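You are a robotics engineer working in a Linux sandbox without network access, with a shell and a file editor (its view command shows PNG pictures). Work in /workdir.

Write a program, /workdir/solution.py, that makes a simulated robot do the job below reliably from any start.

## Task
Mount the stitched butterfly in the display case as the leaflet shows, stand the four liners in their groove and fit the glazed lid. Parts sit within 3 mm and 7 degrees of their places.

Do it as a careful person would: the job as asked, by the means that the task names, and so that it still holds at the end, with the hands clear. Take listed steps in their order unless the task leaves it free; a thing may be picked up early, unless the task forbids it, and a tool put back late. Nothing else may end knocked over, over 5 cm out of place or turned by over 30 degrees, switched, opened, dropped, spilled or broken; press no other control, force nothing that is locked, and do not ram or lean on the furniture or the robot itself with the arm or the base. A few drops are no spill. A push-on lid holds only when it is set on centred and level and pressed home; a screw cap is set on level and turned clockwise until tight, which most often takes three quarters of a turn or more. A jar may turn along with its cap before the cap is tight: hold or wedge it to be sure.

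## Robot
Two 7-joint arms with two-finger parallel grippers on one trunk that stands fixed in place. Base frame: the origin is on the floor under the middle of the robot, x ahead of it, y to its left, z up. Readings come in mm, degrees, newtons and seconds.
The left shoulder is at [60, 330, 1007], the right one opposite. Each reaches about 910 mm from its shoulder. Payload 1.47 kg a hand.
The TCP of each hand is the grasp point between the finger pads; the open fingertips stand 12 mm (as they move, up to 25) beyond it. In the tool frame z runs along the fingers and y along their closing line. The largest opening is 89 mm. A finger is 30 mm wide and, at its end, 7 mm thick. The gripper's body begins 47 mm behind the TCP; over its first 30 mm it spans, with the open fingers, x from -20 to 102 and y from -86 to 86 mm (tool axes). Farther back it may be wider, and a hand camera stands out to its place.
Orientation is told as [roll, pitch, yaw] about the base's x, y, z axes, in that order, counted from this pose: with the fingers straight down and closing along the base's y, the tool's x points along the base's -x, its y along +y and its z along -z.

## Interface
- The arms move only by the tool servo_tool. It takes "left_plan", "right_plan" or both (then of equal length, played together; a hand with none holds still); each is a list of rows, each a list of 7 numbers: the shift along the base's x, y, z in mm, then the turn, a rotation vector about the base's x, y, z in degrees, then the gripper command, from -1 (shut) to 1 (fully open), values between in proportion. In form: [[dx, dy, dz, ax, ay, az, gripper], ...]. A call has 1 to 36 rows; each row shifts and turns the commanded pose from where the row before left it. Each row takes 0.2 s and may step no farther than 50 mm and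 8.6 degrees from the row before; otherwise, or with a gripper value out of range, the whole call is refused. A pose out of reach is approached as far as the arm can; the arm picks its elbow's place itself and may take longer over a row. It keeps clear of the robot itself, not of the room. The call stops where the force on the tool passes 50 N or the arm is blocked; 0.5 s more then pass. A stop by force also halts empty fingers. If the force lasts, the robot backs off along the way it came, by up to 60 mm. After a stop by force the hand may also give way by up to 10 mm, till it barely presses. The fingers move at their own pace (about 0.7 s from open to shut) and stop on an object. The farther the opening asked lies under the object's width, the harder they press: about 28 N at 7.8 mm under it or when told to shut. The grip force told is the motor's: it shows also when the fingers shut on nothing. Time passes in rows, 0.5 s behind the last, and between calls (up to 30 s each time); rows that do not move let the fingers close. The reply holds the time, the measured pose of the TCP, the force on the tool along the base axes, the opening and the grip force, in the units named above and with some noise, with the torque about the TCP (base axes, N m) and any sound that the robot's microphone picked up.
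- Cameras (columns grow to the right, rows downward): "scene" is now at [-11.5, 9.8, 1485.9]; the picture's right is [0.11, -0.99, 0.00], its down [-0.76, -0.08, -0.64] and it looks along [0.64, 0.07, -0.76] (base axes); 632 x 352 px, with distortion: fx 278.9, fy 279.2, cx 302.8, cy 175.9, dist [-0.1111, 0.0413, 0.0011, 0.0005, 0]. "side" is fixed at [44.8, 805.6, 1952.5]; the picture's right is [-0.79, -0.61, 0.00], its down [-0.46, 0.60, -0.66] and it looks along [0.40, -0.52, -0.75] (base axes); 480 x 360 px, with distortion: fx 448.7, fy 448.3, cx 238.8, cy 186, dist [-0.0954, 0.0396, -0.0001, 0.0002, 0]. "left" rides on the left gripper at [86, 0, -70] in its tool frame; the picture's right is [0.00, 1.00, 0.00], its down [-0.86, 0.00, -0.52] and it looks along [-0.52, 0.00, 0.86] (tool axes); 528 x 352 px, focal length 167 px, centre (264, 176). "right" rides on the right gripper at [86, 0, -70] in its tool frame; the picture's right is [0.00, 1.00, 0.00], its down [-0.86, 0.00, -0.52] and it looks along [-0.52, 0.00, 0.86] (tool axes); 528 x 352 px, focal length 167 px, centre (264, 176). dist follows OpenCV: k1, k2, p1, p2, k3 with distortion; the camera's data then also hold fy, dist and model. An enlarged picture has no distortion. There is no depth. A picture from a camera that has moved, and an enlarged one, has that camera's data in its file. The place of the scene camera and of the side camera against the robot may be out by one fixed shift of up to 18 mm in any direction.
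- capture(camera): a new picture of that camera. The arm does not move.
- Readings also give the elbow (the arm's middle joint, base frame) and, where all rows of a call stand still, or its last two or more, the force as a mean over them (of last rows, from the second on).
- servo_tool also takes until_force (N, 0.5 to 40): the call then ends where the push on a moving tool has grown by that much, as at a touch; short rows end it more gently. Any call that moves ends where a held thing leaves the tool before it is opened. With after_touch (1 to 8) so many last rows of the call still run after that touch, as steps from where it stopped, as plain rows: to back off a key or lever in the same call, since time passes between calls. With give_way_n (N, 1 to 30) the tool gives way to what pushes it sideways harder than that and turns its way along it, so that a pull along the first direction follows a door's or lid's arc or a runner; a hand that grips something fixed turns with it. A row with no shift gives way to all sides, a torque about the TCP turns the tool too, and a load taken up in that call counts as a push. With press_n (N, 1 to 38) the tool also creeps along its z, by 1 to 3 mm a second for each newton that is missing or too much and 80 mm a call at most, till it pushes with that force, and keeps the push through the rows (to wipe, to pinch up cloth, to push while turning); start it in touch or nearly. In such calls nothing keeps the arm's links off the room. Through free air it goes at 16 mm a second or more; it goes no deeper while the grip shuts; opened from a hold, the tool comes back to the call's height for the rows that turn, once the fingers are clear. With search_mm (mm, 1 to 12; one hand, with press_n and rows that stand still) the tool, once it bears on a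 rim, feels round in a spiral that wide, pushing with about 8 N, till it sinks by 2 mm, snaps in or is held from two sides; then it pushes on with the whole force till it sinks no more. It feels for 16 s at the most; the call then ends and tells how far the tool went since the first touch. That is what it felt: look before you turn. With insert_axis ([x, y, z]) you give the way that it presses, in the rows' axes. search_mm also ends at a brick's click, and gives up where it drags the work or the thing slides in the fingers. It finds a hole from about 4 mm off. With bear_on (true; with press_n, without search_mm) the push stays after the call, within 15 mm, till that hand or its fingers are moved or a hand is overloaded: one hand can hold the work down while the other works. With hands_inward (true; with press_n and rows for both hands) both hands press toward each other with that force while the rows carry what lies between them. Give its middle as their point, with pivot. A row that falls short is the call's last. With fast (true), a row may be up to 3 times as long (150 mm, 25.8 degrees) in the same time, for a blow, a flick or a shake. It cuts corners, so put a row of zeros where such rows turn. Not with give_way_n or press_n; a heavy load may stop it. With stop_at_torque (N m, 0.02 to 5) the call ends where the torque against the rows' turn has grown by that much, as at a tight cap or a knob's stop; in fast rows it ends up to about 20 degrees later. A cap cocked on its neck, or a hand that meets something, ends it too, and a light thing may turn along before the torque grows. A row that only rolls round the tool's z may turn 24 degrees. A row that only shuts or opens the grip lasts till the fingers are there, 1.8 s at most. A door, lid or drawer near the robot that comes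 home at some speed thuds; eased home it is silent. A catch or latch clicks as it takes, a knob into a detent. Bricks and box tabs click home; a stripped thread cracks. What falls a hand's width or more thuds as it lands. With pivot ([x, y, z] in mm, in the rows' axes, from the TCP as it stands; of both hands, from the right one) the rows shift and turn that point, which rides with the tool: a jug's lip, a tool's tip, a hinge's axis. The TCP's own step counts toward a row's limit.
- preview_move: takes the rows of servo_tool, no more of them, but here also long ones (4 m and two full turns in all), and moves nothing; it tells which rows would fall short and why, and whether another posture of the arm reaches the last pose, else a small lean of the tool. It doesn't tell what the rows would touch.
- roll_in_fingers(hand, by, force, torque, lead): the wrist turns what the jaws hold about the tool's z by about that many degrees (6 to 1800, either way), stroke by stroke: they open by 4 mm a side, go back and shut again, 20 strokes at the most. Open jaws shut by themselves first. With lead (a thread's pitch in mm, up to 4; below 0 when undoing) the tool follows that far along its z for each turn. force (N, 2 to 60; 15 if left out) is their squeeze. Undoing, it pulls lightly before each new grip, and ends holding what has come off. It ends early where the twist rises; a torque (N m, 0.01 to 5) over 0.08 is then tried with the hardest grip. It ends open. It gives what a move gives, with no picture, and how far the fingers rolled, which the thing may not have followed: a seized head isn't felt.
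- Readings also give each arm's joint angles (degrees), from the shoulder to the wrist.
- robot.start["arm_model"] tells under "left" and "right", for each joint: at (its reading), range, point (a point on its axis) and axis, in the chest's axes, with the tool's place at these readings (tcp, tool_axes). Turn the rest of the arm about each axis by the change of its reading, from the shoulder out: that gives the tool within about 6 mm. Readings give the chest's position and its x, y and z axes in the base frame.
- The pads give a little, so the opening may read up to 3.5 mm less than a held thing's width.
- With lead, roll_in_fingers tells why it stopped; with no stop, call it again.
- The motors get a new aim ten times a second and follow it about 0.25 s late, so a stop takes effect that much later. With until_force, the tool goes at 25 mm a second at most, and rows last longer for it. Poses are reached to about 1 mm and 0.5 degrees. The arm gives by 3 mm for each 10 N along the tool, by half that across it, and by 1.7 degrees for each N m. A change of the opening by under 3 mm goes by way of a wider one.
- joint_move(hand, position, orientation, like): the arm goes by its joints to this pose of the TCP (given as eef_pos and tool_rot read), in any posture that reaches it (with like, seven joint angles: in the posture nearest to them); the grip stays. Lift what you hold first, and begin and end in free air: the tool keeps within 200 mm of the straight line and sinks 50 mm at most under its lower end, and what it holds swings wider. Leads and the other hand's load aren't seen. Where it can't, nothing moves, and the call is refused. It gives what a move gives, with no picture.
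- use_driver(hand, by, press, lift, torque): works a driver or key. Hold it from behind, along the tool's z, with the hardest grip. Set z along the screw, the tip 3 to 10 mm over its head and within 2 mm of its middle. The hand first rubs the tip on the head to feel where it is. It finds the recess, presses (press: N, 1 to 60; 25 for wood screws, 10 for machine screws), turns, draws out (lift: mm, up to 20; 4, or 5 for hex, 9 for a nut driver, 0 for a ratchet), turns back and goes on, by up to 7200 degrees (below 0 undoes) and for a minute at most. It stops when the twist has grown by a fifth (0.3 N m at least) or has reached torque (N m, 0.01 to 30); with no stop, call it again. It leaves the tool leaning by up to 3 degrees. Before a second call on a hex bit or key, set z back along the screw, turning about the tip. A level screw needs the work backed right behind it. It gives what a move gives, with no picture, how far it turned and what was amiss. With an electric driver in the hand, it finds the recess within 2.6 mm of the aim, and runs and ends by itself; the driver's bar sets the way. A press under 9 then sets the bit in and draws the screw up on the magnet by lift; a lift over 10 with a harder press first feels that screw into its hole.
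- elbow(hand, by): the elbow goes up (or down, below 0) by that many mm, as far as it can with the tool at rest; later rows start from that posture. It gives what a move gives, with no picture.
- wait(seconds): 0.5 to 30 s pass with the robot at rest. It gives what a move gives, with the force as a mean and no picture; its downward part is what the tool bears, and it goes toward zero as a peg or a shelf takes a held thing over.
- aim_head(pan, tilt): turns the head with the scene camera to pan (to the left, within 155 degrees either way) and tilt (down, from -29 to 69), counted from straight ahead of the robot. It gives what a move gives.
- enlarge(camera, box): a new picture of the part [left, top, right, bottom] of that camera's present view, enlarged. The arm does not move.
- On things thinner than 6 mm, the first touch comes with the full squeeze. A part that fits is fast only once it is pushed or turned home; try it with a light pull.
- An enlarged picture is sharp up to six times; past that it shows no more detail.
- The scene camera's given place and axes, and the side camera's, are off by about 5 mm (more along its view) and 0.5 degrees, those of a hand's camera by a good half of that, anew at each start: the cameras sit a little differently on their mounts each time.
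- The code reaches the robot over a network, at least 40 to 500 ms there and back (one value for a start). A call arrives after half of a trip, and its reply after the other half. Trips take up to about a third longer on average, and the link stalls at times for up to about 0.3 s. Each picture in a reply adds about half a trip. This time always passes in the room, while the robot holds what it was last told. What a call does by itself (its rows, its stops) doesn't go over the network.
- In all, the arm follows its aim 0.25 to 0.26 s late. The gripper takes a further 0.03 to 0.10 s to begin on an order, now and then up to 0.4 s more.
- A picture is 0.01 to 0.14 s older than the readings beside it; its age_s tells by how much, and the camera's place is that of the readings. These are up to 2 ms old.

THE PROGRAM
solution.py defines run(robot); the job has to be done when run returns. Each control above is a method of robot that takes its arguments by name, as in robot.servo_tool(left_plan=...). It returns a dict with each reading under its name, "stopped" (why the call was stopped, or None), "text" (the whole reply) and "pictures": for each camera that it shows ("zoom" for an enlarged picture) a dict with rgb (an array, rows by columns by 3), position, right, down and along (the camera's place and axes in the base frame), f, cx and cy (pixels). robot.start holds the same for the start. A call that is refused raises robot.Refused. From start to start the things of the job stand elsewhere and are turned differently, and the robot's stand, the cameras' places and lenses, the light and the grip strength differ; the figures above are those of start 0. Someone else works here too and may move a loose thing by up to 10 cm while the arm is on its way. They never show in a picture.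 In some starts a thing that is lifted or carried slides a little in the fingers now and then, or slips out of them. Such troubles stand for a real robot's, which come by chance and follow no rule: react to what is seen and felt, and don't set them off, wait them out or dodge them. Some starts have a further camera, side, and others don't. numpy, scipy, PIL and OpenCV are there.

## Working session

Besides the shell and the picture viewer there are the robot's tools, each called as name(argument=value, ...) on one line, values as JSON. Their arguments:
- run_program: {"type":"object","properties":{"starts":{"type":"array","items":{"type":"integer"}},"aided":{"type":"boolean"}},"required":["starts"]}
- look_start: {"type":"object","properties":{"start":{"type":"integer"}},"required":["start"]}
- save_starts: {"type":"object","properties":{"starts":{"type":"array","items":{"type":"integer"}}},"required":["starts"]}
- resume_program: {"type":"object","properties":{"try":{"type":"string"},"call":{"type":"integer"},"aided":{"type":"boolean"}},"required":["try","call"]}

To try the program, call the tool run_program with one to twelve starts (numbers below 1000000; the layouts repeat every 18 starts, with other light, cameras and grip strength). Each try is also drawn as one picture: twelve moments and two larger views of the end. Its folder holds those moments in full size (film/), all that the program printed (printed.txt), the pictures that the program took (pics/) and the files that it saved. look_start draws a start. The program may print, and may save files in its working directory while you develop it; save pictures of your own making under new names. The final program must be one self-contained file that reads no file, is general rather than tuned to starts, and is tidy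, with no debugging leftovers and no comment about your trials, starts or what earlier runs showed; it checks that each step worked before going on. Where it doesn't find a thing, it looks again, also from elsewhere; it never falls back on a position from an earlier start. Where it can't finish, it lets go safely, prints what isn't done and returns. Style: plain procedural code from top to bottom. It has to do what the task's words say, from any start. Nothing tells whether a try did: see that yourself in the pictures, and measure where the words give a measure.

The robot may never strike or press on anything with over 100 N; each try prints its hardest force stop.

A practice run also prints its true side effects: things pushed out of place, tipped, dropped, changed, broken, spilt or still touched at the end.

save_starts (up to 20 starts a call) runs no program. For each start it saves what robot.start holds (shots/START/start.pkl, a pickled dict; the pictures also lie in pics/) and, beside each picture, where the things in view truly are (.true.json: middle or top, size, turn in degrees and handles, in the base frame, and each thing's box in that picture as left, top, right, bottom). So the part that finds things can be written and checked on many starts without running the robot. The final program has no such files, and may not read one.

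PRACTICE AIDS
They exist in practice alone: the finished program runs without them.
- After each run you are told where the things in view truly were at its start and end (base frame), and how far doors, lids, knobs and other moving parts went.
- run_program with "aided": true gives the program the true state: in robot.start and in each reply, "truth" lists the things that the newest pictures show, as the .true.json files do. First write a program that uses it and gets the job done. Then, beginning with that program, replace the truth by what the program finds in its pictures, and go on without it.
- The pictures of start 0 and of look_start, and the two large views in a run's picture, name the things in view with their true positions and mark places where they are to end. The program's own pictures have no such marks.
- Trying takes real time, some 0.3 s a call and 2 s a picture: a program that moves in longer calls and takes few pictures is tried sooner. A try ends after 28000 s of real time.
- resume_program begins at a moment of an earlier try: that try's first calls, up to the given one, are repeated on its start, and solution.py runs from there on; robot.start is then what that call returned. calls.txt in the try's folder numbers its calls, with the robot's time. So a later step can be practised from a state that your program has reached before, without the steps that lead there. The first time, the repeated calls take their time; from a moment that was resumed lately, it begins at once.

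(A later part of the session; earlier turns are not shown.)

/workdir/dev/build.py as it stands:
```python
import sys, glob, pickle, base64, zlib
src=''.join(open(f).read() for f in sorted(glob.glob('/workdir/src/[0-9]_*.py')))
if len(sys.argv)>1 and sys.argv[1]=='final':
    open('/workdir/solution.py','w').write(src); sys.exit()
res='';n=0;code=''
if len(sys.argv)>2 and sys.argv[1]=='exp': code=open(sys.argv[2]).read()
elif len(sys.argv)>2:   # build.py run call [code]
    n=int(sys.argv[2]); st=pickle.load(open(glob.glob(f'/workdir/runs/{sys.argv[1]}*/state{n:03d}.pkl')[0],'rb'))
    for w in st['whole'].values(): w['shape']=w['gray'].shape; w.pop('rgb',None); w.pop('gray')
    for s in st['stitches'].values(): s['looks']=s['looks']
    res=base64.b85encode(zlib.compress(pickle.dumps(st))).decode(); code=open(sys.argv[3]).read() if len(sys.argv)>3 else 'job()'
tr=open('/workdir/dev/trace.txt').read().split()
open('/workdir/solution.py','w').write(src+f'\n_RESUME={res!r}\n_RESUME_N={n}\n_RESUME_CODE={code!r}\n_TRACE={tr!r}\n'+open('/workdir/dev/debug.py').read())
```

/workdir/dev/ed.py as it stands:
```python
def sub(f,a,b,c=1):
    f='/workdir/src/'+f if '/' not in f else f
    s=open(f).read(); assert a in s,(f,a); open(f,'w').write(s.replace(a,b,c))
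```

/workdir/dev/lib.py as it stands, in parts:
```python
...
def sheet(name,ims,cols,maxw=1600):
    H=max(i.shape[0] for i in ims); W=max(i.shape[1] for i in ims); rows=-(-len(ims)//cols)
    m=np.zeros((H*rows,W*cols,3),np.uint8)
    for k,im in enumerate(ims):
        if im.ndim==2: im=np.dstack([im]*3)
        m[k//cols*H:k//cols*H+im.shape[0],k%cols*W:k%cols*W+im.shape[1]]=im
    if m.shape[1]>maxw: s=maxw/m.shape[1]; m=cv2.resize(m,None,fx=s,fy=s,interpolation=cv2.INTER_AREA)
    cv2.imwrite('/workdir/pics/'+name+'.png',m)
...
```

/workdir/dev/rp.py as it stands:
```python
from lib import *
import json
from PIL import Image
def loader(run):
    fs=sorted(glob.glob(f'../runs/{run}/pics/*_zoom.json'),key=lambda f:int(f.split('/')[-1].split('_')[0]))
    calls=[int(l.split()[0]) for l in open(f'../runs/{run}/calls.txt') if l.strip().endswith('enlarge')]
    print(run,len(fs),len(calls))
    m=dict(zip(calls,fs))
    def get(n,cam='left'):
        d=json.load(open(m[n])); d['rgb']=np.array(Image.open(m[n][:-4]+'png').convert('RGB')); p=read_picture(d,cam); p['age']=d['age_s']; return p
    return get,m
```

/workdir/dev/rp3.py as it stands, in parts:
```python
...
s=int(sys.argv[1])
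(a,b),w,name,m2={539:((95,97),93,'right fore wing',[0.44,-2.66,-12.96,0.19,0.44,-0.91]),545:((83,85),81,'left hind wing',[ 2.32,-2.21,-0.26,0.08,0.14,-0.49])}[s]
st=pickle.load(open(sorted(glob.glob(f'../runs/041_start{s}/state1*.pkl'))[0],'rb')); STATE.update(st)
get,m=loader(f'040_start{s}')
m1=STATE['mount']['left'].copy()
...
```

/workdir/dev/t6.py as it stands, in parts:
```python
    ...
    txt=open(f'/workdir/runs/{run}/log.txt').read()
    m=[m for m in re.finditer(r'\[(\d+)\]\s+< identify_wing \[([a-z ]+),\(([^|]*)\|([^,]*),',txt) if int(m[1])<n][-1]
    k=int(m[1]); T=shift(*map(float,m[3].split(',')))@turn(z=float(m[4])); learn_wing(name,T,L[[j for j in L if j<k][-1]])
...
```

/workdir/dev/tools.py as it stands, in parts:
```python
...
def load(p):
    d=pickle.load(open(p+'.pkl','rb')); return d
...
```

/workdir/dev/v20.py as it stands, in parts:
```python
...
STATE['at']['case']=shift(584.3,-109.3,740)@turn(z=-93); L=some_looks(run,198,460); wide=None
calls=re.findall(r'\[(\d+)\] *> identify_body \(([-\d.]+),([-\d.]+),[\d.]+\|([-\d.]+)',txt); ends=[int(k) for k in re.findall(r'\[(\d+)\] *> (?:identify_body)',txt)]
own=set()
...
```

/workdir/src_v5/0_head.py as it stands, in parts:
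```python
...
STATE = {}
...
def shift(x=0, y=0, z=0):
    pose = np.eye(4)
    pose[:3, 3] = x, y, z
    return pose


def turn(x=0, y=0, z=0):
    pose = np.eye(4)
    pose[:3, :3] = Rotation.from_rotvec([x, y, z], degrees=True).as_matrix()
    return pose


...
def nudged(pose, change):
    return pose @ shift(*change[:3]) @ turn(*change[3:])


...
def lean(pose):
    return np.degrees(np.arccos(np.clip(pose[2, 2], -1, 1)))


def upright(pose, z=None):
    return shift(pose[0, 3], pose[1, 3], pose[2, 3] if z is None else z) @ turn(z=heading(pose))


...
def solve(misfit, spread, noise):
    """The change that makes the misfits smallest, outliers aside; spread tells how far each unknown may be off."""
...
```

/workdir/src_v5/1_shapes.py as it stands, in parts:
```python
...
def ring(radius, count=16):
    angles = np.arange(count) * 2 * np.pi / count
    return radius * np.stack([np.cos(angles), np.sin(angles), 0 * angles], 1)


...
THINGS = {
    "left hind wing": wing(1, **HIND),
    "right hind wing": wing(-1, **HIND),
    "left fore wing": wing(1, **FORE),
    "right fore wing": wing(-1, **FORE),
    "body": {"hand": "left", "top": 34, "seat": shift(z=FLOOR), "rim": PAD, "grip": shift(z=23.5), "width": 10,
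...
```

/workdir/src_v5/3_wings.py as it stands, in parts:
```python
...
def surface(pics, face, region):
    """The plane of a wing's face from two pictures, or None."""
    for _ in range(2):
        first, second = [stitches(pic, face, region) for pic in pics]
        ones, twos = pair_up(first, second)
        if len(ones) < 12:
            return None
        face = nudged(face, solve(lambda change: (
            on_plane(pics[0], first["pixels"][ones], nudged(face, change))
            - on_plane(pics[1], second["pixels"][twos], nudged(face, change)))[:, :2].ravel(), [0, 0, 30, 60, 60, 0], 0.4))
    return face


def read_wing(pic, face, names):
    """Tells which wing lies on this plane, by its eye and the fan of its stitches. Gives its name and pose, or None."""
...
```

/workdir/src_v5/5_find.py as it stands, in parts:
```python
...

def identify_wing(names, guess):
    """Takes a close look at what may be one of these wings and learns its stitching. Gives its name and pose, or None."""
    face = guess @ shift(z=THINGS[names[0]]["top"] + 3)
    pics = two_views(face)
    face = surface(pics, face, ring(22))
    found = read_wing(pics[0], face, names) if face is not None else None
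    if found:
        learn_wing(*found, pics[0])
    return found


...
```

```bash
cd /workdir/dev; python3 - <<'E'
from ed import sub
sub('3_wings.py','''    """The plane of a wing's face from two pictures, or None."""
    for _ in range(2):
''','''    """The plane of a wing's face from the parallax between two pictures, or None."""
    base = pics[1]["pose"][:3, 3] - pics[0]["pose"][:3, 3]
    for _ in range(2):
''')
sub('3_wings.py','''        face = nudged(face, solve(lambda change: (
''','''        along = base @ face[:3, :3] / norm(base)
        face = nudged(face, solve(lambda change: (
''')
sub('3_wings.py','''nudged(face, change)))[:, :2].ravel(), [0, 0, 30, 60, 60, 0], 0.4))''','''nudged(face, change))) @ along, [0, 0, 30, 60, 60, 0], 0.4))''')
E
cat > rp4.py <<'E'
from rp import *
import re
runs=sorted(glob.glob('../runs/039_start*')+glob.glob('../runs/041_start*'))[int(sys.argv[1])::2]
for r in runs:
    r=r.split('/')[-1]
    st=pickle.load(open(sorted(glob.glob(f'../runs/{r}/state2*.pkl'))[0],'rb')); STATE.update(st)
    get,m=loader(r)
    L=[l for l in open(f'../runs/{r}/log.txt') if 'identify_wing' in l]
    out=[]
    for l1,l2 in zip(L,L[1:]):
        if '> identify' in l1 and '< identify' in l2:
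            n1,n2=[int(l[1:l.index(']')]) for l in (l1,l2)]
            g=[float(x) for x in re.split('[,|]',re.search(r'\((.*?)\)',l1)[1])]; old=[float(x) for x in re.split('[,|]',re.search(r'\((.*?)\)',l2)[1])]
            name=re.search(r'\[([a-z ]+ wing)',l2)[1]
            pics=[get(n) for n in m if n1<n<=n2]
            face=surface(pics,shift(*g[:3])@turn(z=g[3])@shift(z=THINGS[name]['top']+3),ring(22))
            p=read_wing(pics[0],face,[name])
            out.append(f"{old[2]:.1f}/{old[4]:.1f}->"+(f"{p[1][2,3]:.1f}/{lean(p[1]):.1f}" if p else 'None'))
    print(r,*out,flush=True)
s=(539,545)[int(sys.argv[1])]
(a,b),w,name,m2={539:((95,97),93,'right fore wing',[0.44,-2.66,-12.96,0.19,0.44,-0.91]),545:((83,85),81,'left hind wing',[ 2.32,-2.21,-0.26,0.08,0.14,-0.49])}[s]
st=pickle.load(open(sorted(glob.glob(f'../runs/041_start{s}/state1*.pkl'))[0],'rb')); STATE.update(st)
get,m=loader(f'040_start{s}'); STATE['mount']['left']=np.array(m2); pics=[get(a),get(b)]
print(s,'->',[float(round(surface(pics,upright(STATE['home'][name],740)@turn(z=h)@shift(z=THINGS[name]['top']+3),ring(22))[2,3]-THINGS[name]['top'],1)) for h in (0,45,90,135)])
E
(timeout 300 python3 rp4.py 0 > o0.txt 2>&1 &  timeout 300 python3 rp4.py 1 > o1.txt 2>&1; wait); cat o0.txt o1.txt | grep -E -- '->|Err|line' | cut -c1-190; W=210 ./lq.sh 041_start542 233 270 | grep -v " fit "
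```

```text
039_start523 746.7/0.6->746.6/0.4 746.2/0.2->746.2/0.2 746.3/0.1->746.4/0.2 746.7/0.3->746.7/0.4
039_start525 745.7/0.7->745.7/0.6 747.0/0.4->747.0/0.2 746.9/0.6->746.9/0.6 747.2/0.4->747.2/0.5
039_start527 746.4/0.1->746.3/0.2 746.2/0.5->746.0/0.5 746.4/0.7->746.6/0.8 747.1/0.6->747.2/0.6
039_start529 746.9/0.3->746.8/0.3 746.9/0.2->746.9/0.2 741.0/0.3->741.0/0.4 746.6/0.1->746.8/0.3
039_start531 746.5/0.4->746.5/0.3 746.3/0.3->746.3/0.2 747.1/0.2->747.1/0.2 740.8/0.1->740.8/0.1
039_start533 746.7/0.5->746.5/0.4 746.3/0.1->746.2/0.1 746.9/0.5->746.8/0.3 740.7/0.2->740.7/0.1
041_start539 746.8/0.4->746.2/0.4 746.9/0.3->746.9/0.4 746.2/0.1->746.9/0.2 747.0/1.0->747.4/0.7
041_start545 745.8/0.2->745.8/0.2 746.0/0.4->745.9/0.5 746.6/0.2->746.6/0.2 746.1/0.4->746.2/0.3
539 -> [746.9, 746.9, 746.9, 746.9]
039_start524 746.3/0.2->746.3/0.2 740.0/0.1->740.1/0.1 747.3/0.1->747.3/0.1 746.7/0.1->746.7/0.2
039_start526 746.1/0.1->746.1/0.1 746.7/0.3->746.6/0.3 747.2/0.2->747.3/0.1 740.7/0.4->740.7/0.3
039_start528 746.8/0.3->746.5/0.3 746.0/0.1->746.1/0.2 740.5/0.5->740.9/0.1 747.0/0.7->746.0/0.2
039_start530 746.4/0.6->746.3/0.5 746.3/0.7->746.4/0.7 747.3/0.3->747.4/0.4 747.4/0.8->747.3/0.7
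039_start532 746.9/0.2->747.0/0.2 746.2/0.3->746.1/0.2 746.8/0.8->746.6/0.3 746.1/0.7->746.7/0.1
039_start534 746.8/0.2->746.8/0.2 746.4/0.2->746.4/0.2 747.6/0.2->747.7/0.2 741.5/0.3->741.5/0.4
041_start542 746.4/0.7->746.1/0.7 743.7/1.5->740.3/0.7 746.4/0.2->746.9/0.2 746.0/0.4->746.9/0.4
545 -> [745.7, 745.7, 745.7, 745.7]
[233] < is_seated True [ 0.14 0.21 -0.03 0.29 -0.33 -0.27]
[233] > mount body
[233] > pick_up body
[233] > take_hold body left (0.0,0.0,48.3|0.0,0.0) 10 True
[234] . l 13 [ 85.4 228.7 -21.7] g23 (655.0,94.7,811.4|146.9,0.0) F [0.1,0.2,0.9] w 23.1 0.0
[236] . l 3 [ 0.4 3.6 -6.5] g23 (655.8,98.7,805.0|146.5,0.1) F [-0.4,0.4,-0.2] w 23.1 0.0
[237] . l 6 [ -0.4 -0.4 -16.1] g23 uf5 (653.7,99.3,787.4|146.5,0.2) F [-0.1,-0.1,0.3] w 23.1 0.2
[238] . l 3 [ 1.7 -1. 1.5] g23 uf4 (656.0,98.1,788.9|146.9,0.2) F [0.2,0.3,-0.3] w 23.1 0.1
[239] . l 3 [0. 0. 0.] g1 (655.8,98.1,788.6|146.9,0.2) F [0.2,0.3,0.1] w 10.0 28.0
[239] < take_hold True 
[239] > lift_out body left (0.0,0.1,-48.0|0.0,0.0)
[240] . l 5 [ 0. 0. 14.] g1 (656.3,99.3,802.5|146.9,0.2) F [0.3,-0.4,0.3] w 10.0 28.3
[241] . wait t 392.2
[242] . l 1 [0. 0. 0.] g1 (656.3,99.2,802.4|146.9,0.2) F [0.2,0.0,0.2] w 10.0 28.0
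[242] < lift_out True 
[242] < pick_up [left,(0.0,0.1,-48.0|0.0,0.0)] 
[242] > insert body left (0.0,0.1,-48.0|0.0,0.0)
[242] > gauge body left (0.0,0.1,-48.0|0.0,0.0) (0.0,-13.0,14.0|0.0,0.0)
[242] > hover body left (0.0,0.1,-48.0|0.0,0.0) (0.0,-13.0,14.0|0.0,0.0)
[243] . l 20 [-121.8 -194.7 25.8] g1 (534.2,-98.1,829.2|-90.0,0.2) F [-0.2,-0.3,0.2] w 10.0 27.6
[244] . l 1 [0. 0. 0.] g1 (534.2,-98.0,829.2|-90.1,0.2) F [0.0,0.0,0.0] w 10.0 28.0
[246] . l 2 [ 1.9 2.5 -19. ] g1 (536.6,-93.8,809.6|-89.5,0.3) F [0.8,0.1,0.6] w 10.0 27.7
[247] . l 1 [0. 0. 0.] g1 (536.6,-94.0,810.0|-89.5,0.3) F [-0.4,0.2,0.6] w 10.0 27.5
[248] < hover (0.0,0.1,-48.0|-0.0,0.0) [ 0. 0.08 -47.99 0. -0. -0. ]
[249] . l 3 [-0.7 -1.8 0.2] g1 (535.7,-95.9,809.8|-89.5,0.2) F [0.2,0.2,0.0] w 10.0 27.8
[250] . l 10 [ 0. 0. -20.] g1 uf8 (536.1,-96.1,802.5|-89.5,0.2) F [0.3,0.7,1.1] w 10.0 28.2 TOUCH
[251] . l 1 [0. 0. 0.] g1 (536.2,-96.2,802.5|-89.5,0.2) F [0.3,1.0,-0.7] w 10.0 28.1
[251] > regrip body left (536.1,-96.3,754.2|-89.5,0.0)
[253] . l 1 [0. 0. 3.] g1 (536.3,-96.3,804.7|-89.5,0.2) F [0.2,0.1,-1.2] w 10.0 27.3
[253] < gauge (-0.0,0.1,-48.3|0.0,0.2) [ -0. 0.08 -48.3 0.2 0.1 0. ]
[254] . l 4 [13.1 0.5 -0.2] g1 (549.3,-95.4,804.8|-90.1,0.2) F [0.1,-0.7,0.0] w 10.0 28.4
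[255] . l 3 [ 0.1 -0.4 -0.3] g1 (550.4,-96.5,804.1|-89.6,0.2) F [0.2,-0.3,-0.2] w 10.0 27.5
[256] . l 3 [-1. 0.7 0.4] g1 (548.9,-95.7,804.7|-89.6,0.2) F [1.0,-0.4,0.0] w 10.0 27.9
[257] . l 3 [ 0.5 -0.1 -0.2] g1 (548.9,-95.6,804.6|-89.6,0.2) F [0.1,-0.7,-0.2] w 10.0 27.8
[258] . l 3 [ 0.5 -0.2 -0.1] g1 (550.1,-95.7,804.5|-89.6,0.2) F [-0.1,0.9,-0.7] w 10.0 27.7
[259] . l 3 [-0.7 -0.1 -0. ] g1 (548.9,-95.7,804.4|-90.1,0.2) F [-0.4,0.9,0.8] w 10.0 28.0
[260] . l 7 [ 0. 0. -9.4] g1 uf20 (549.4,-97.0,801.2|-90.0,0.2) F [-3.2,2.6,9.0] w 10.0 27.9
[261] . l 5 [0. 0. 0.] g1 {'press_n': 12,'search_mm': 2} (548.5,-96.8,794.4|-89.7,1.2) F [2.0,-0.1,7.2] w 10.0 28.3
[262] . l 1 [0. 0. 0.] g1 (548.5,-96.8,794.3|-89.7,1.2) F [1.6,0.2,5.9] w 10.0 27.8
[262] < insert True 
[263] . l 3 [0. 0. 0.] g15 (548.4,-97.0,795.3|-89.8,1.3) F [0.6,-0.5,0.9] w 14.8 0.0
[264] . l 5 [ 0. 0. 35.] g15 (546.0,-95.9,825.4|-90.8,0.8) F [0.5,0.1,-1.1] w 14.8 0.1
[264] > press_home body left
[264] > feel left (549.3,-95.9,780.2|-90.8,0.0) 15 9
[265] . l 2 [ 3.3 -0. -9.6] g0 (549.3,-95.4,815.6|-90.8,0.0) F [0.0,-0.4,-0.3] w 0.0 22.6
[266] . l 15 [ 0. -0.5 -27.3] g0 uf15 (550.0,-97.4,804.8|-90.7,0.4) F [1.3,-0.1,2.1] w 0.0 22.0 TOUCH
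[266] < feel 0.30 
[267] . l 3 [ 0. 0. 35.] g0 (548.9,-95.8,839.6|-90.7,0.2) F [-0.5,-0.4,-1.1] w 0.0 22.3
[267] < press_home True 
[267] > is_seated body left
[270] < is_seated True [ 0.14 -1.75 0. 0. 0. 1.04]
[270] > look_over
[270] > find_large case left [545.78 -92.46 740.2 ]
```

```bash
cd /workdir/dev; python3 build.py final; python3 -c "import ast;ast.parse(open('/workdir/solution.py').read())"; diff /workdir/solution_final_v5.py.bak /workdir/solution.py; tail -3 /workdir/solution.py
```

```text
413c413,414
<     """The plane of a wing's face from two pictures, or None."""
---
>     """The plane of a wing's face from the parallax between two pictures, or None."""
>     base = pics[1]["pose"][:3, 3] - pics[0]["pose"][:3, 3]
418a420
>         along = base @ face[:3, :3] / norm(base)
421c423
<             - on_plane(pics[1], second["pixels"][twos], nudged(face, change)))[:, :2].ravel(), [0, 0, 30, 60, 60, 0], 0.4))
---
>             - on_plane(pics[1], second["pixels"][twos], nudged(face, change))) @ along, [0, 0, 30, 60, 60, 0], 0.4))
        let_go()
        print("Stopped, because", reason)
        print("Not mounted:", ", ".join(name for name in PARTS if name not in STATE["mounted"]) or "nothing")
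```

run_program(starts=[547,548,549,550,551,552,553,554,555,556,557,558])

```text
start 547: the program ran to its end; ended at 867 s after 493 calls; force stops 0; side effects: none; picture: runs/042_start547/film.png
truly, at the start (base frame, mm): display case middle [631.0, 4.0, 756.0], turned -94.0 degrees; hind wing middle [441.0, 174.0, 755.0], turned -81.0 degrees; fore wing middle [619.0, 234.0, 753.0], turned -148.0 degrees; hind wing middle [421.0, 304.0, 755.0], turned -81.0 degrees; fore wing middle [515.0, 304.0, 759.0], turned -81.0 degrees; butterfly body middle [435.0, 240.0, 763.0], turned -81.0 degrees; long liner middle [512.0, 15.0, 763.0], turned -90.0 degrees; long liner middle [476.0, 15.0, 763.0], turned -90.0 degrees; short liner middle [440.0, 15.0, 763.0], turned -90.0 degrees; short liner middle [404.0, 15.0, 763.0], turned -90.0 degrees; glazed lid middle [507.0, -248.0, 754.0], turned 104.0 degrees; wing board middle [477.0, 246.0, 747.0], turned -81.0 degrees; embroidery hoop middle [704.0, 289.0, 744.0], turned -20.0 degrees; lint roller middle [660.0, 510.0, 766.0], turned -85.0 degrees; liner block middle [458.0, 15.0, 747.0], turned -90.0 degrees; sponge middle [750.0, 460.0, 756.0]
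truly, at the end (base frame, mm): display case middle [628.0, 3.0, 756.0], turned -93.0 degrees; hind wing middle [609.0, 28.0, 755.0], turned -93.0 degrees; fore wing middle [653.0, 38.0, 759.0], turned -94.0 degrees; hind wing middle [606.0, -20.0, 755.0], turned -93.0 degrees; fore wing middle [649.0, -35.0, 759.0], turned -92.0 degrees; butterfly body middle [625.0, 3.0, 763.0], turned -93.0 degrees; long liner middle [695.0, -1.0, 763.0], turned -93.0 degrees; long liner middle [562.0, 7.0, 763.0], turned -93.0 degrees; short liner middle [633.0, 85.0, 763.0], turned -3.0 degrees; short liner middle [623.0, -79.0, 763.0], turned -3.0 degrees; glazed lid middle [629.0, 4.0, 786.0], turned 87.0 degrees; wing board middle [477.0, 246.0, 747.0], turned -81.0 degrees; lint roller middle [660.0, 510.0, 766.0], turned -85.0 degrees

start 548: the program ran to its end; ended at 680 s after 496 calls; force stops 0; side effects: none; picture: runs/042_start548/film.png
truly, at the start (base frame, mm): display case middle [680.0, -1.0, 756.0], turned -87.0 degrees; hind wing middle [512.0, 220.0, 755.0], turned -90.0 degrees; fore wing middle [605.0, 235.0, 759.0], turned -90.0 degrees; hind wing middle [513.0, 352.0, 755.0], turned -90.0 degrees; fore wing middle [605.0, 337.0, 759.0], turned -90.0 degrees; butterfly body middle [516.0, 286.0, 763.0], turned -90.0 degrees; long liner middle [558.0, 4.0, 763.0], turned -90.0 degrees; long liner middle [522.0, 4.0, 763.0], turned -90.0 degrees; short liner middle [486.0, 4.0, 763.0], turned -90.0 degrees; short liner middle [450.0, 4.0, 763.0], turned -90.0 degrees; glazed lid middle [539.0, -251.0, 754.0], turned -111.0 degrees; wing board middle [559.0, 286.0, 747.0], turned -90.0 degrees; liner block middle [504.0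, 4.0, 747.0], turned -90.0 degrees
truly, at the end (base frame, mm): display case middle [679.0, -9.0, 756.0], turned -86.0 degrees; hind wing middle [657.0, 15.0, 755.0], turned -87.0 degrees; fore wing middle [700.0, 29.0, 759.0], turned -86.0 degrees; hind wing middle [660.0, -35.0, 755.0], turned -86.0 degrees; fore wing middle [705.0, -44.0, 759.0], turned -86.0 degrees; butterfly body middle [676.0, -9.0, 763.0], turned -86.0 degrees; long liner middle [746.0, -5.0, 763.0], turned -86.0 degrees; long liner middle [613.0, -13.0, 763.0], turned -86.0 degrees; short liner middle [674.0, 73.0, 763.0], turned 4.0 degrees; short liner middle [684.0, -90.0, 763.0], turned 4.0 degrees; glazed lid middle [680.0, -10.0, 786.0], turned -86.0 degrees; wing board middle [559.0, 286.0, 747.0], turned -90.0 degrees; lint roller middle [710.0, 510.0, 766.0], turned -85.0 degrees

start 549: the program ran to its end; ended at 1051 s after 637 calls; force stops 0; side effects: none; picture: runs/042_start549/film.png
truly, at the start (base frame, mm): display case middle [625.0, -63.0, 756.0], turned -88.0 degrees; hind wing middle [449.0, 141.0, 755.0], turned -91.0 degrees; fore wing middle [612.0, 134.0, 753.0], turned 3.0 degrees; hind wing middle [452.0, 273.0, 755.0], turned -91.0 degrees; fore wing middle [544.0, 256.0, 759.0], turned -91.0 degrees; butterfly body middle [454.0, 207.0, 763.0], turned -91.0 degrees; long liner middle [510.0, -35.0, 763.0], turned -89.0 degrees; long liner middle [474.0, -36.0, 763.0], turned -89.0 degrees; short liner middle [438.0, -36.0, 763.0], turned -89.0 degrees; short liner middle [402.0, -37.0, 763.0], turned -89.0 degrees; glazed lid middle [467.0, -296.0, 754.0], turned -93.0 degrees; wing board middle [497.0, 206.0, 747.0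], turned -91.0 degrees; liner block middle [456.0, -36.0, 747.0], turned -89.0 degrees; embroidery hoop middle [704.0, 238.0, 744.0], turned -20.0 degrees
truly, at the end (base frame, mm): display case middle [590.0, -64.0, 756.0], turned -82.0 degrees; hind wing middle [567.0, -42.0, 755.0], turned -82.0 degrees; fore wing middle [612.0, 137.0, 753.0], turned 3.0 degrees; hind wing middle [573.0, -91.0, 755.0], turned -82.0 degrees; fore wing middle [544.0, 249.0, 759.0], turned -90.0 degrees; butterfly body middle [455.0, 198.0, 763.0], turned -90.0 degrees; long liner middle [511.0, -287.0, 763.0], turned -88.0 degrees; long liner middle [475.0, -289.0, 763.0], turned -88.0 degrees; short liner middle [439.0, -292.0, 763.0], turned -89.0 degrees; short liner middle [402.0, -291.0, 763.0], turned -88.0 degrees; glazed lid middle [467.0, -517.0, 754.0], turned -93.0 degrees; liner block middle [457.0, -290.0, 747.0], turned -88.0 degrees; wing board middle [498.0, 198.0, 747.0], turned -90.0 degrees; lint roller middle [660.0, 460.0, 766.0], turned -85.0 degrees
Stopped, because the case can't be slid
Not mounted: left fore wing, right fore wing, body, far liner, near liner, left liner, right liner, lid

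start 550: the program ran to its end; ended at 763 s after 464 calls; force stops 0; side effects: none; picture: runs/042_start550/film.png
truly, at the start (base frame, mm): display case middle [672.0, 67.0, 756.0], turned -91.0 degrees; hind wing middle [483.0, 244.0, 755.0], turned -96.0 degrees; fore wing middle [576.0, 250.0, 759.0], turned -96.0 degrees; hind wing middle [496.0, 376.0, 755.0], turned -96.0 degrees; fore wing middle [586.0, 352.0, 759.0], turned -96.0 degrees; butterfly body middle [667.0, 278.0, 757.0], turned -174.0 degrees; long liner middle [562.0, 65.0, 763.0], turned -90.0 degrees; long liner middle [526.0, 65.0, 763.0], turned -90.0 degrees; short liner middle [490.0, 65.0, 763.0], turned -90.0 degrees; short liner middle [454.0, 65.0, 763.0], turned -90.0 degrees; glazed lid middle [547.0, -166.0, 754.0], turned 99.0 degrees; wing board middle [536.0, 306.0, 747.0], turned -96.0 degrees; liner block middle [508.0, 65.0, 747.0], turned -90.0 degrees
truly, at the end (base frame, mm): display case middle [672.0, 63.0, 756.0], turned -92.0 degrees; hind wing middle [653.0, 88.0, 755.0], turned -92.0 degrees; fore wing middle [696.0, 98.0, 759.0], turned -91.0 degrees; hind wing middle [651.0, 39.0, 755.0], turned -92.0 degrees; fore wing middle [694.0, 25.0, 759.0], turned -92.0 degrees; butterfly body middle [669.0, 63.0, 763.0], turned -92.0 degrees; long liner middle [739.0, 60.0, 763.0], turned -92.0 degrees; long liner middle [605.0, 65.0, 763.0], turned -92.0 degrees; short liner middle [674.0, 145.0, 763.0], turned -2.0 degrees; short liner middle [669.0, -19.0, 763.0], turned -2.0 degrees; glazed lid middle [673.0, 63.0, 786.0], turned 88.0 degrees; wing board middle [536.0, 305.0, 747.0], turned -96.0 degrees; lint roller middle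 [710.0, 560.0, 766.0], turned -85.0 degrees

start 551: the program ran to its end; ended at 741 s after 495 calls; force stops 0; side effects: none; picture: runs/042_start551/film.png
truly, at the start (base frame, mm): display case middle [778.0, -49.0, 756.0], turned -90.0 degrees; hind wing middle [599.0, 139.0, 755.0], turned -90.0 degrees; fore wing middle [755.0, 143.0, 753.0], turned -119.0 degrees; hind wing middle [599.0, 271.0, 755.0], turned -90.0 degrees; fore wing middle [691.0, 256.0, 759.0], turned -90.0 degrees; butterfly body middle [602.0, 205.0, 763.0], turned -90.0 degrees; long liner middle [662.0, -35.0, 763.0], turned -90.0 degrees; long liner middle [626.0, -35.0, 763.0], turned -90.0 degrees; short liner middle [590.0, -35.0, 763.0], turned -90.0 degrees; short liner middle [554.0, -35.0, 763.0], turned -90.0 degrees; glazed lid middle [639.0, -360.0, 754.0], turned -97.0 degrees; liner block middle [608.0, -35.0, 747.0], turned -90.0 degrees
truly, at the end (base frame, mm): display case middle [775.0, -52.0, 756.0], turned -90.0 degrees; hind wing middle [755.0, -28.0, 755.0], turned -90.0 degrees; fore wing middle [798.0, -15.0, 759.0], turned -90.0 degrees; hind wing middle [755.0, -76.0, 755.0], turned -90.0 degrees; fore wing middle [798.0, -88.0, 759.0], turned -89.0 degrees; butterfly body middle [772.0, -52.0, 763.0], turned -90.0 degrees; long liner middle [841.0, -52.0, 763.0], turned -90.0 degrees; long liner middle [708.0, -52.0, 763.0], turned -90.0 degrees; short liner middle [774.0, 30.0, 763.0], turned 0.0 degrees; short liner middle [775.0, -134.0, 763.0], turned 0.0 degrees; glazed lid middle [775.0, -51.0, 786.0], turned -90.0 degrees
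truly, parts that move: top drawer unit drawer slides from 0 (shut) to 455 (open) mm: 0 at the start, 0 to 0 on the way, 0 at the end

start 552: the program ran to its end; ended at 676 s after 477 calls; force stops 0; side effects: none; picture: runs/042_start552/film.png
truly, at the start (base frame, mm): display case middle [637.0, -35.0, 756.0], turned -90.0 degrees; hind wing middle [436.0, 135.0, 755.0], turned -91.0 degrees; fore wing middle [619.0, 128.0, 753.0], turned 163.0 degrees; hind wing middle [438.0, 267.0, 755.0], turned -91.0 degrees; fore wing middle [530.0, 251.0, 759.0], turned -91.0 degrees; butterfly body middle [441.0, 201.0, 763.0], turned -91.0 degrees; long liner middle [508.0, -32.0, 763.0], turned -95.0 degrees; long liner middle [472.0, -29.0, 763.0], turned -95.0 degrees; short liner middle [436.0, -26.0, 763.0], turned -95.0 degrees; short liner middle [401.0, -23.0, 763.0], turned -95.0 degrees; glazed lid middle [472.0, -268.0, 754.0], turned -157.0 degrees; wing board middle [484.0, 200.0, 747.0], turned -91.0 degrees; liner block middle [454.0, -28.0, 747.0], turned -95.0 degrees; embroidery hoop middle [704.0, 238.0, 744.0], turned -20.0 degrees; lint roller middle [660.0, 460.0, 766.0], turned -85.0 degrees
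truly, at the end (base frame, mm): display case middle [637.0, -41.0, 756.0], turned -90.0 degrees; hind wing middle [617.0, -17.0, 755.0], turned -90.0 degrees; fore wing middle [661.0, -5.0, 759.0], turned -90.0 degrees; hind wing middle [617.0, -66.0, 755.0], turned -90.0 degrees; fore wing middle [661.0, -78.0, 759.0], turned -89.0 degrees; butterfly body middle [634.0, -42.0, 763.0], turned -90.0 degrees; long liner middle [704.0, -41.0, 763.0], turned -90.0 degrees; long liner middle [571.0, -41.0, 763.0], turned -90.0 degrees; short liner middle [637.0, 41.0, 763.0], turned 0.0 degrees; short liner middle [638.0, -123.0, 763.0], turned 0.0 degrees; glazed lid middle [638.0, -42.0, 786.0], turned -90.0 degrees; wing board middle [484.0, 200.0, 747.0], turned -91.0 degrees; lint roller middle [660.0, 460.0, 766.0], turned -85.0 degrees

start 553: the program ran to its end; ended at 941 s after 517 calls; force stops 0; side effects: none; picture: runs/042_start553/film.png
truly, at the start (base frame, mm): display case middle [783.0, -65.0, 756.0], turned -90.0 degrees; hind wing middle [602.0, 104.0, 755.0], turned -80.0 degrees; fore wing middle [690.0, 135.0, 759.0], turned -80.0 degrees; hind wing middle [580.0, 234.0, 755.0], turned -80.0 degrees; fore wing middle [673.0, 236.0, 759.0], turned -80.0 degrees; butterfly body middle [576.0, 40.0, 757.0], turned 69.0 degrees; long liner middle [662.0, -85.0, 763.0], turned -90.0 degrees; long liner middle [626.0, -85.0, 763.0], turned -90.0 degrees; short liner middle [590.0, -85.0, 763.0], turned -90.0 degrees; short liner middle [554.0, -85.0, 763.0], turned -90.0 degrees; glazed lid middle [647.0, -336.0, 754.0], turned 77.0 degrees; wing board middle [636.0, 177.0, 747.0], turned -80.0 degrees; liner block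 middle [608.0, -85.0, 747.0], turned -90.0 degrees
truly, at the end (base frame, mm): display case middle [783.0, -68.0, 756.0], turned -90.0 degrees; hind wing middle [763.0, -43.0, 755.0], turned -90.0 degrees; fore wing middle [806.0, -31.0, 759.0], turned -90.0 degrees; hind wing middle [763.0, -92.0, 755.0], turned -90.0 degrees; fore wing middle [806.0, -104.0, 759.0], turned -90.0 degrees; butterfly body middle [780.0, -67.0, 763.0], turned -90.0 degrees; long liner middle [850.0, -68.0, 763.0], turned -90.0 degrees; long liner middle [716.0, -68.0, 763.0], turned -90.0 degrees; short liner middle [782.0, 14.0, 763.0], turned 0.0 degrees; short liner middle [782.0, -149.0, 763.0], turned 0.0 degrees; glazed lid middle [783.0, -67.0, 786.0], turned 90.0 degrees
truly, parts that move: top drawer unit drawer slides from 0 (shut) to 455 (open) mm: 0 at the start, 0 to 0 on the way, 0 at the end

start 554: the program ran to its end; ended at 813 s after 527 calls; force stops 0; side effects: none; picture: runs/042_start554/film.png
truly, at the start (base frame, mm): display case middle [725.0, 82.0, 756.0], turned -90.0 degrees; hind wing middle [543.0, 243.0, 755.0], turned -91.0 degrees; fore wing middle [716.0, 261.0, 753.0], turned 0.0 degrees; hind wing middle [545.0, 375.0, 755.0], turned -91.0 degrees; fore wing middle [637.0, 360.0, 759.0], turned -91.0 degrees; butterfly body middle [547.0, 309.0, 763.0], turned -91.0 degrees; long liner middle [612.0, 65.0, 763.0], turned -90.0 degrees; long liner middle [576.0, 65.0, 763.0], turned -90.0 degrees; short liner middle [540.0, 65.0, 763.0], turned -90.0 degrees; short liner middle [504.0, 65.0, 763.0], turned -90.0 degrees; glazed lid middle [594.0, -196.0, 754.0], turned -102.0 degrees; wing board middle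 [590.0, 309.0, 747.0], turned -91.0 degrees; lint roller middle [760.0, 560.0, 766.0], turned -85.0 degrees; embroidery hoop middle [804.0, 338.0, 744.0], turned -20.0 degrees; liner block middle [558.0, 65.0, 747.0], turned -90.0 degrees; sponge middle [850.0, 510.0, 756.0]
truly, at the end (base frame, mm): display case middle [725.0, 81.0, 756.0], turned -90.0 degrees; hind wing middle [705.0, 106.0, 755.0], turned -90.0 degrees; fore wing middle [748.0, 118.0, 759.0], turned -90.0 degrees; hind wing middle [706.0, 57.0, 755.0], turned -90.0 degrees; fore wing middle [749.0, 45.0, 759.0], turned -90.0 degrees; butterfly body middle [723.0, 81.0, 763.0], turned -90.0 degrees; long liner middle [792.0, 82.0, 763.0], turned -90.0 degrees; long liner middle [659.0, 81.0, 763.0], turned -90.0 degrees; short liner middle [724.0, 163.0, 763.0], turned 0.0 degrees; short liner middle [725.0, 0.0, 763.0], turned 0.0 degrees; glazed lid middle [726.0, 82.0, 786.0], turned -90.0 degrees; wing board middle [591.0, 309.0, 747.0], turned -91.0 degrees

start 555: the program ran to its end; ended at 743 s after 526 calls; force stops 0; side effects: none; picture: runs/042_start555/film.png
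truly, at the start (base frame, mm): display case middle [572.0, 121.0, 756.0], turned -88.0 degrees; hind wing middle [381.0, 275.0, 755.0], turned -88.0 degrees; fore wing middle [473.0, 292.0, 759.0], turned -88.0 degrees; hind wing middle [378.0, 407.0, 755.0], turned -88.0 degrees; fore wing middle [470.0, 394.0, 759.0], turned -88.0 degrees; butterfly body middle [567.0, 305.0, 757.0], turned 53.0 degrees; long liner middle [460.0, 113.0, 763.0], turned -90.0 degrees; long liner middle [424.0, 113.0, 763.0], turned -90.0 degrees; short liner middle [388.0, 113.0, 763.0], turned -90.0 degrees; short liner middle [352.0, 113.0, 763.0], turned -90.0 degrees; glazed lid middle [476.0, -174.0, 754.0], turned 88.0 degrees; wing board middle [426.0, 342.0, 747.0], turned -88.0 degrees; lint roller middle [610.0, 610.0, 766.0], turned -85.0 degrees; liner block middle [406.0, 113.0, 747.0], turned -90.0 degrees; embroidery hoop middle [654.0, 389.0, 744.0], turned -20.0 degrees; sponge middle [700.0, 560.0, 756.0]
truly, at the end (base frame, mm): display case middle [571.0, 118.0, 756.0], turned -89.0 degrees; hind wing middle [551.0, 142.0, 755.0], turned -89.0 degrees; fore wing middle [594.0, 155.0, 759.0], turned -89.0 degrees; hind wing middle [552.0, 93.0, 755.0], turned -89.0 degrees; fore wing middle [595.0, 82.0, 759.0], turned -89.0 degrees; butterfly body middle [568.0, 118.0, 763.0], turned -88.0 degrees; long liner middle [638.0, 120.0, 763.0], turned -89.0 degrees; long liner middle [504.0, 117.0, 763.0], turned -89.0 degrees; short liner middle [569.0, 200.0, 763.0], turned 1.0 degrees; short liner middle [573.0, 37.0, 763.0], turned 1.0 degrees; glazed lid middle [572.0, 119.0, 786.0], turned 91.0 degrees; wing board middle [426.0, 342.0, 747.0], turned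 -88.0 degrees; lint roller middle [610.0, 610.0, 766.0], turned -85.0 degrees; embroidery hoop middle [654.0, 389.0, 744.0], turned -20.0 degrees; liner block middle [406.0, 113.0, 747.0], turned -90.0 degrees; pattern sheet middle [640.0, -635.0, 740.0]

start 556: the program ran to its end; ended at 1019 s after 606 calls; force stops 0; side effects: bobbin was pushed out of place; bobbin was pushed out of place; picture: runs/042_start556/film.png
truly, at the start (base frame, mm): display case middle [678.0, 19.0, 756.0], turned -91.0 degrees; hind wing middle [484.0, 209.0, 755.0], turned -92.0 degrees; fore wing middle [666.0, 169.0, 753.0], turned -27.0 degrees; hind wing middle [490.0, 341.0, 755.0], turned -92.0 degrees; fore wing middle [581.0, 322.0, 759.0], turned -92.0 degrees; butterfly body middle [490.0, 275.0, 763.0], turned -92.0 degrees; long liner middle [561.0, -49.0, 763.0], turned -93.0 degrees; long liner middle [525.0, -47.0, 763.0], turned -93.0 degrees; short liner middle [489.0, -44.0, 763.0], turned -93.0 degrees; short liner middle [453.0, -42.0, 763.0], turned -93.0 degrees; glazed lid middle [559.0, -323.0, 754.0], turned -178.0 degrees; wing board middle [533.0, 273.0, 747.0], turned -92.0 degrees; liner block middle [507.0, -46.0, 747.0], turned -93.0 degrees; embroidery hoop middle [754.0, 288.0, 744.0], turned -20.0 degrees; lint roller middle [710.0, 510.0, 766.0], turned -85.0 degrees
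truly, at the end (base frame, mm): display case middle [744.0, 27.0, 756.0], turned -46.0 degrees; hind wing middle [713.0, 31.0, 755.0], turned -45.0 degrees; fore wing middle [736.0, 69.0, 759.0], turned -46.0 degrees; hind wing middle [747.0, -5.0, 755.0], turned -46.0 degrees; fore wing middle [787.0, 17.0, 759.0], turned -47.0 degrees; butterfly body middle [742.0, 25.0, 763.0], turned -46.0 degrees; long liner middle [792.0, 74.0, 763.0], turned -45.0 degrees; long liner middle [698.0, -20.0, 763.0], turned -45.0 degrees; short liner middle [688.0, 86.0, 763.0], turned 45.0 degrees; short liner middle [802.0, -31.0, 763.0], turned 45.0 degrees; glazed lid middle [747.0, 27.0, 786.0], turned -45.0 degrees; wing board middle [533.0, 273.0, 747.0], turned -93.0 degrees; lint roller middle [710.0, 510.0, 766.0], turned -85.0 degrees

start 557: the program ran to its end; ended at 737 s after 495 calls; force stops 0; side effects: none; picture: runs/042_start557/film.png
truly, at the start (base frame, mm): display case middle [580.0, 3.0, 756.0], turned -92.0 degrees; hind wing middle [392.0, 189.0, 755.0], turned -86.0 degrees; fore wing middle [483.0, 210.0, 759.0], turned -86.0 degrees; hind wing middle [383.0, 321.0, 755.0], turned -86.0 degrees; fore wing middle [476.0, 312.0, 759.0], turned -86.0 degrees; butterfly body middle [567.0, 249.0, 757.0], turned -130.0 degrees; long liner middle [466.0, 19.0, 763.0], turned -88.0 degrees; long liner middle [430.0, 18.0, 763.0], turned -88.0 degrees; short liner middle [394.0, 17.0, 763.0], turned -88.0 degrees; short liner middle [358.0, 16.0, 763.0], turned -88.0 degrees; glazed lid middle [440.0, -256.0, 754.0], turned 51.0 degrees; wing board middle [434.0, 258.0, 747.0], turned -86.0 degrees; liner block middle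 [412.0, 18.0, 747.0], turned -88.0 degrees; embroidery hoop middle [654.0, 289.0, 744.0], turned -20.0 degrees; butterfly leaflet middle [780.0, 15.0, 873.0], turned -90.0 degrees; lint roller middle [610.0, 510.0, 766.0], turned -85.0 degrees
truly, at the end (base frame, mm): display case middle [581.0, 3.0, 756.0], turned -92.0 degrees; hind wing middle [562.0, 29.0, 755.0], turned -92.0 degrees; fore wing middle [606.0, 39.0, 759.0], turned -92.0 degrees; hind wing middle [560.0, -20.0, 755.0], turned -93.0 degrees; fore wing middle [602.0, -34.0, 759.0], turned -92.0 degrees; butterfly body middle [577.0, 3.0, 763.0], turned -92.0 degrees; long liner middle [647.0, 1.0, 763.0], turned -92.0 degrees; long liner middle [514.0, 6.0, 763.0], turned -92.0 degrees; short liner middle [583.0, 85.0, 763.0], turned -2.0 degrees; short liner middle [577.0, -78.0, 763.0], turned -2.0 degrees; glazed lid middle [581.0, 4.0, 786.0], turned 88.0 degrees; wing board middle [434.0, 258.0, 747.0], turned -86.0 degrees; lint roller middle [610.0, 510.0, 766.0], turned -85.0 degrees; embroidery hoop middle [654.0, 289.0, 744.0], turned -20.0 degrees; sponge middle [700.0, 460.0, 756.0]

start 558: the program ran to its end; ended at 782 s after 543 calls; force stops 0; side effects: none; picture: runs/042_start558/film.png
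truly, at the start (base frame, mm): display case middle [782.0, 17.0, 756.0], turned -92.0 degrees; hind wing middle [571.0, 218.0, 755.0], turned -106.0 degrees; fore wing middle [664.0, 208.0, 759.0], turned -106.0 degrees; hind wing middle [607.0, 346.0, 755.0], turned -106.0 degrees; fore wing middle [692.0, 306.0, 759.0], turned -106.0 degrees; butterfly body middle [751.0, 273.0, 745.0], turned 165.0 degrees; long liner middle [663.0, 25.0, 763.0], turned -90.0 degrees; long liner middle [627.0, 25.0, 763.0], turned -90.0 degrees; short liner middle [591.0, 24.0, 763.0], turned -90.0 degrees; short liner middle [555.0, 24.0, 763.0], turned -90.0 degrees; glazed lid middle [633.0, -229.0, 754.0], turned -155.0 degrees; wing board middle [634.0, 269.0, 747.0], turned -106.0 degrees; liner block middle [609.0, 25.0, 747.0], turned -90.0 degrees
truly, at the end (base frame, mm): display case middle [780.0, 14.0, 756.0], turned -92.0 degrees; hind wing middle [762.0, 40.0, 755.0], turned -92.0 degrees; fore wing middle [805.0, 50.0, 759.0], turned -92.0 degrees; hind wing middle [760.0, -9.0, 755.0], turned -93.0 degrees; fore wing middle [802.0, -23.0, 759.0], turned -93.0 degrees; butterfly body middle [777.0, 14.0, 763.0], turned -92.0 degrees; long liner middle [847.0, 12.0, 763.0], turned -92.0 degrees; long liner middle [714.0, 17.0, 763.0], turned -92.0 degrees; short liner middle [783.0, 96.0, 763.0], turned -2.0 degrees; short liner middle [777.0, -67.0, 763.0], turned -2.0 degrees; glazed lid middle [781.0, 15.0, 786.0], turned -92.0 degrees; wing board middle [634.0, 269.0, 747.0], turned -106.0 degrees
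truly, parts that move: top drawer unit drawer slides from 0 (shut) to 455 (open) mm: 0 at the start, 0 to 0 on the way, 0 at the end
```

```bash
cd /workdir/dev; python3 - <<'E'
from rp import *
for s,sel in ((556,lambda m:list(m)[-20:]),(549,lambda m:[n for n in m if n>165][::7][:30])):
    get,m=loader(f'042_start{s}')
    ims=[]
    for n in sel(m):
        im=cv2.imread(m[n][:-4]+'png'); im=cv2.resize(im,(396,264)); cv2.putText(im,f"{n} {[int(v) for v in json.load(open(m[n]))['position']]}",(4,18),0,.6,(0,0,255),2); ims.append(im)
    sheet(f'f{s}',ims,5)
E
tail -62 ../runs/042_start556/calls.txt | awk '{printf "%s %s %s; ",$1,$2,substr($4,1,3)}'
```

```text
042_start556 187 187
042_start549 180 180
545 860.9 ser; 546 862.8 ser; 547 866.0 ser; 548 868.2 ser; 549 871.3 ser; 550 873.0 ser; 551 876.1 ser; 552 877.5 ser; 553 877.7 enl; 554 878.1 enl; 555 878.5 enl; 556 878.9 enl; 557 882.9 ser; 558 883.2 enl; 559 884.9 ser; 560 885.2 enl; 561 888.0 ser; 562 888.3 enl; 563 892.0 ser; 564 897.4 ser; 565 899.1 ser; 566 904.8 ser; 567 907.0 ser; 568 911.8 ser; 569 913.5 ser; 570 918.6 ser; 571 919.9 ser; 572 923.0 ser; 573 923.3 enl; 574 927.4 ser; 575 931.1 ser; 576 935.6 ser; 577 937.8 ser; 578 941.5 ser; 579 941.8 enl; 580 943.9 ser; 581 947.6 ser; 582 952.6 ser; 583 954.8 ser; 584 956.5 ser; 585 956.8 enl; 586 958.6 ser; 587 962.6 ser; 588 970.6 ser; 589 973.9 ser; 590 976.1 ser; 591 979.8 ser; 592 980.1 enl; 593 983.0 joi; 594 983.3 enl; 595 986.8 ser; 596 987.1 enl; 597 989.5 ser; 598 989.8 enl; 599 994.1 ser; 600 997.9 ser; 601 1005.8 ser; 602 1009.2 ser; 603 1011.5 ser; 604 1015.4 ser; 605 1015.7 enl; 606 1018.6 joi; 
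```

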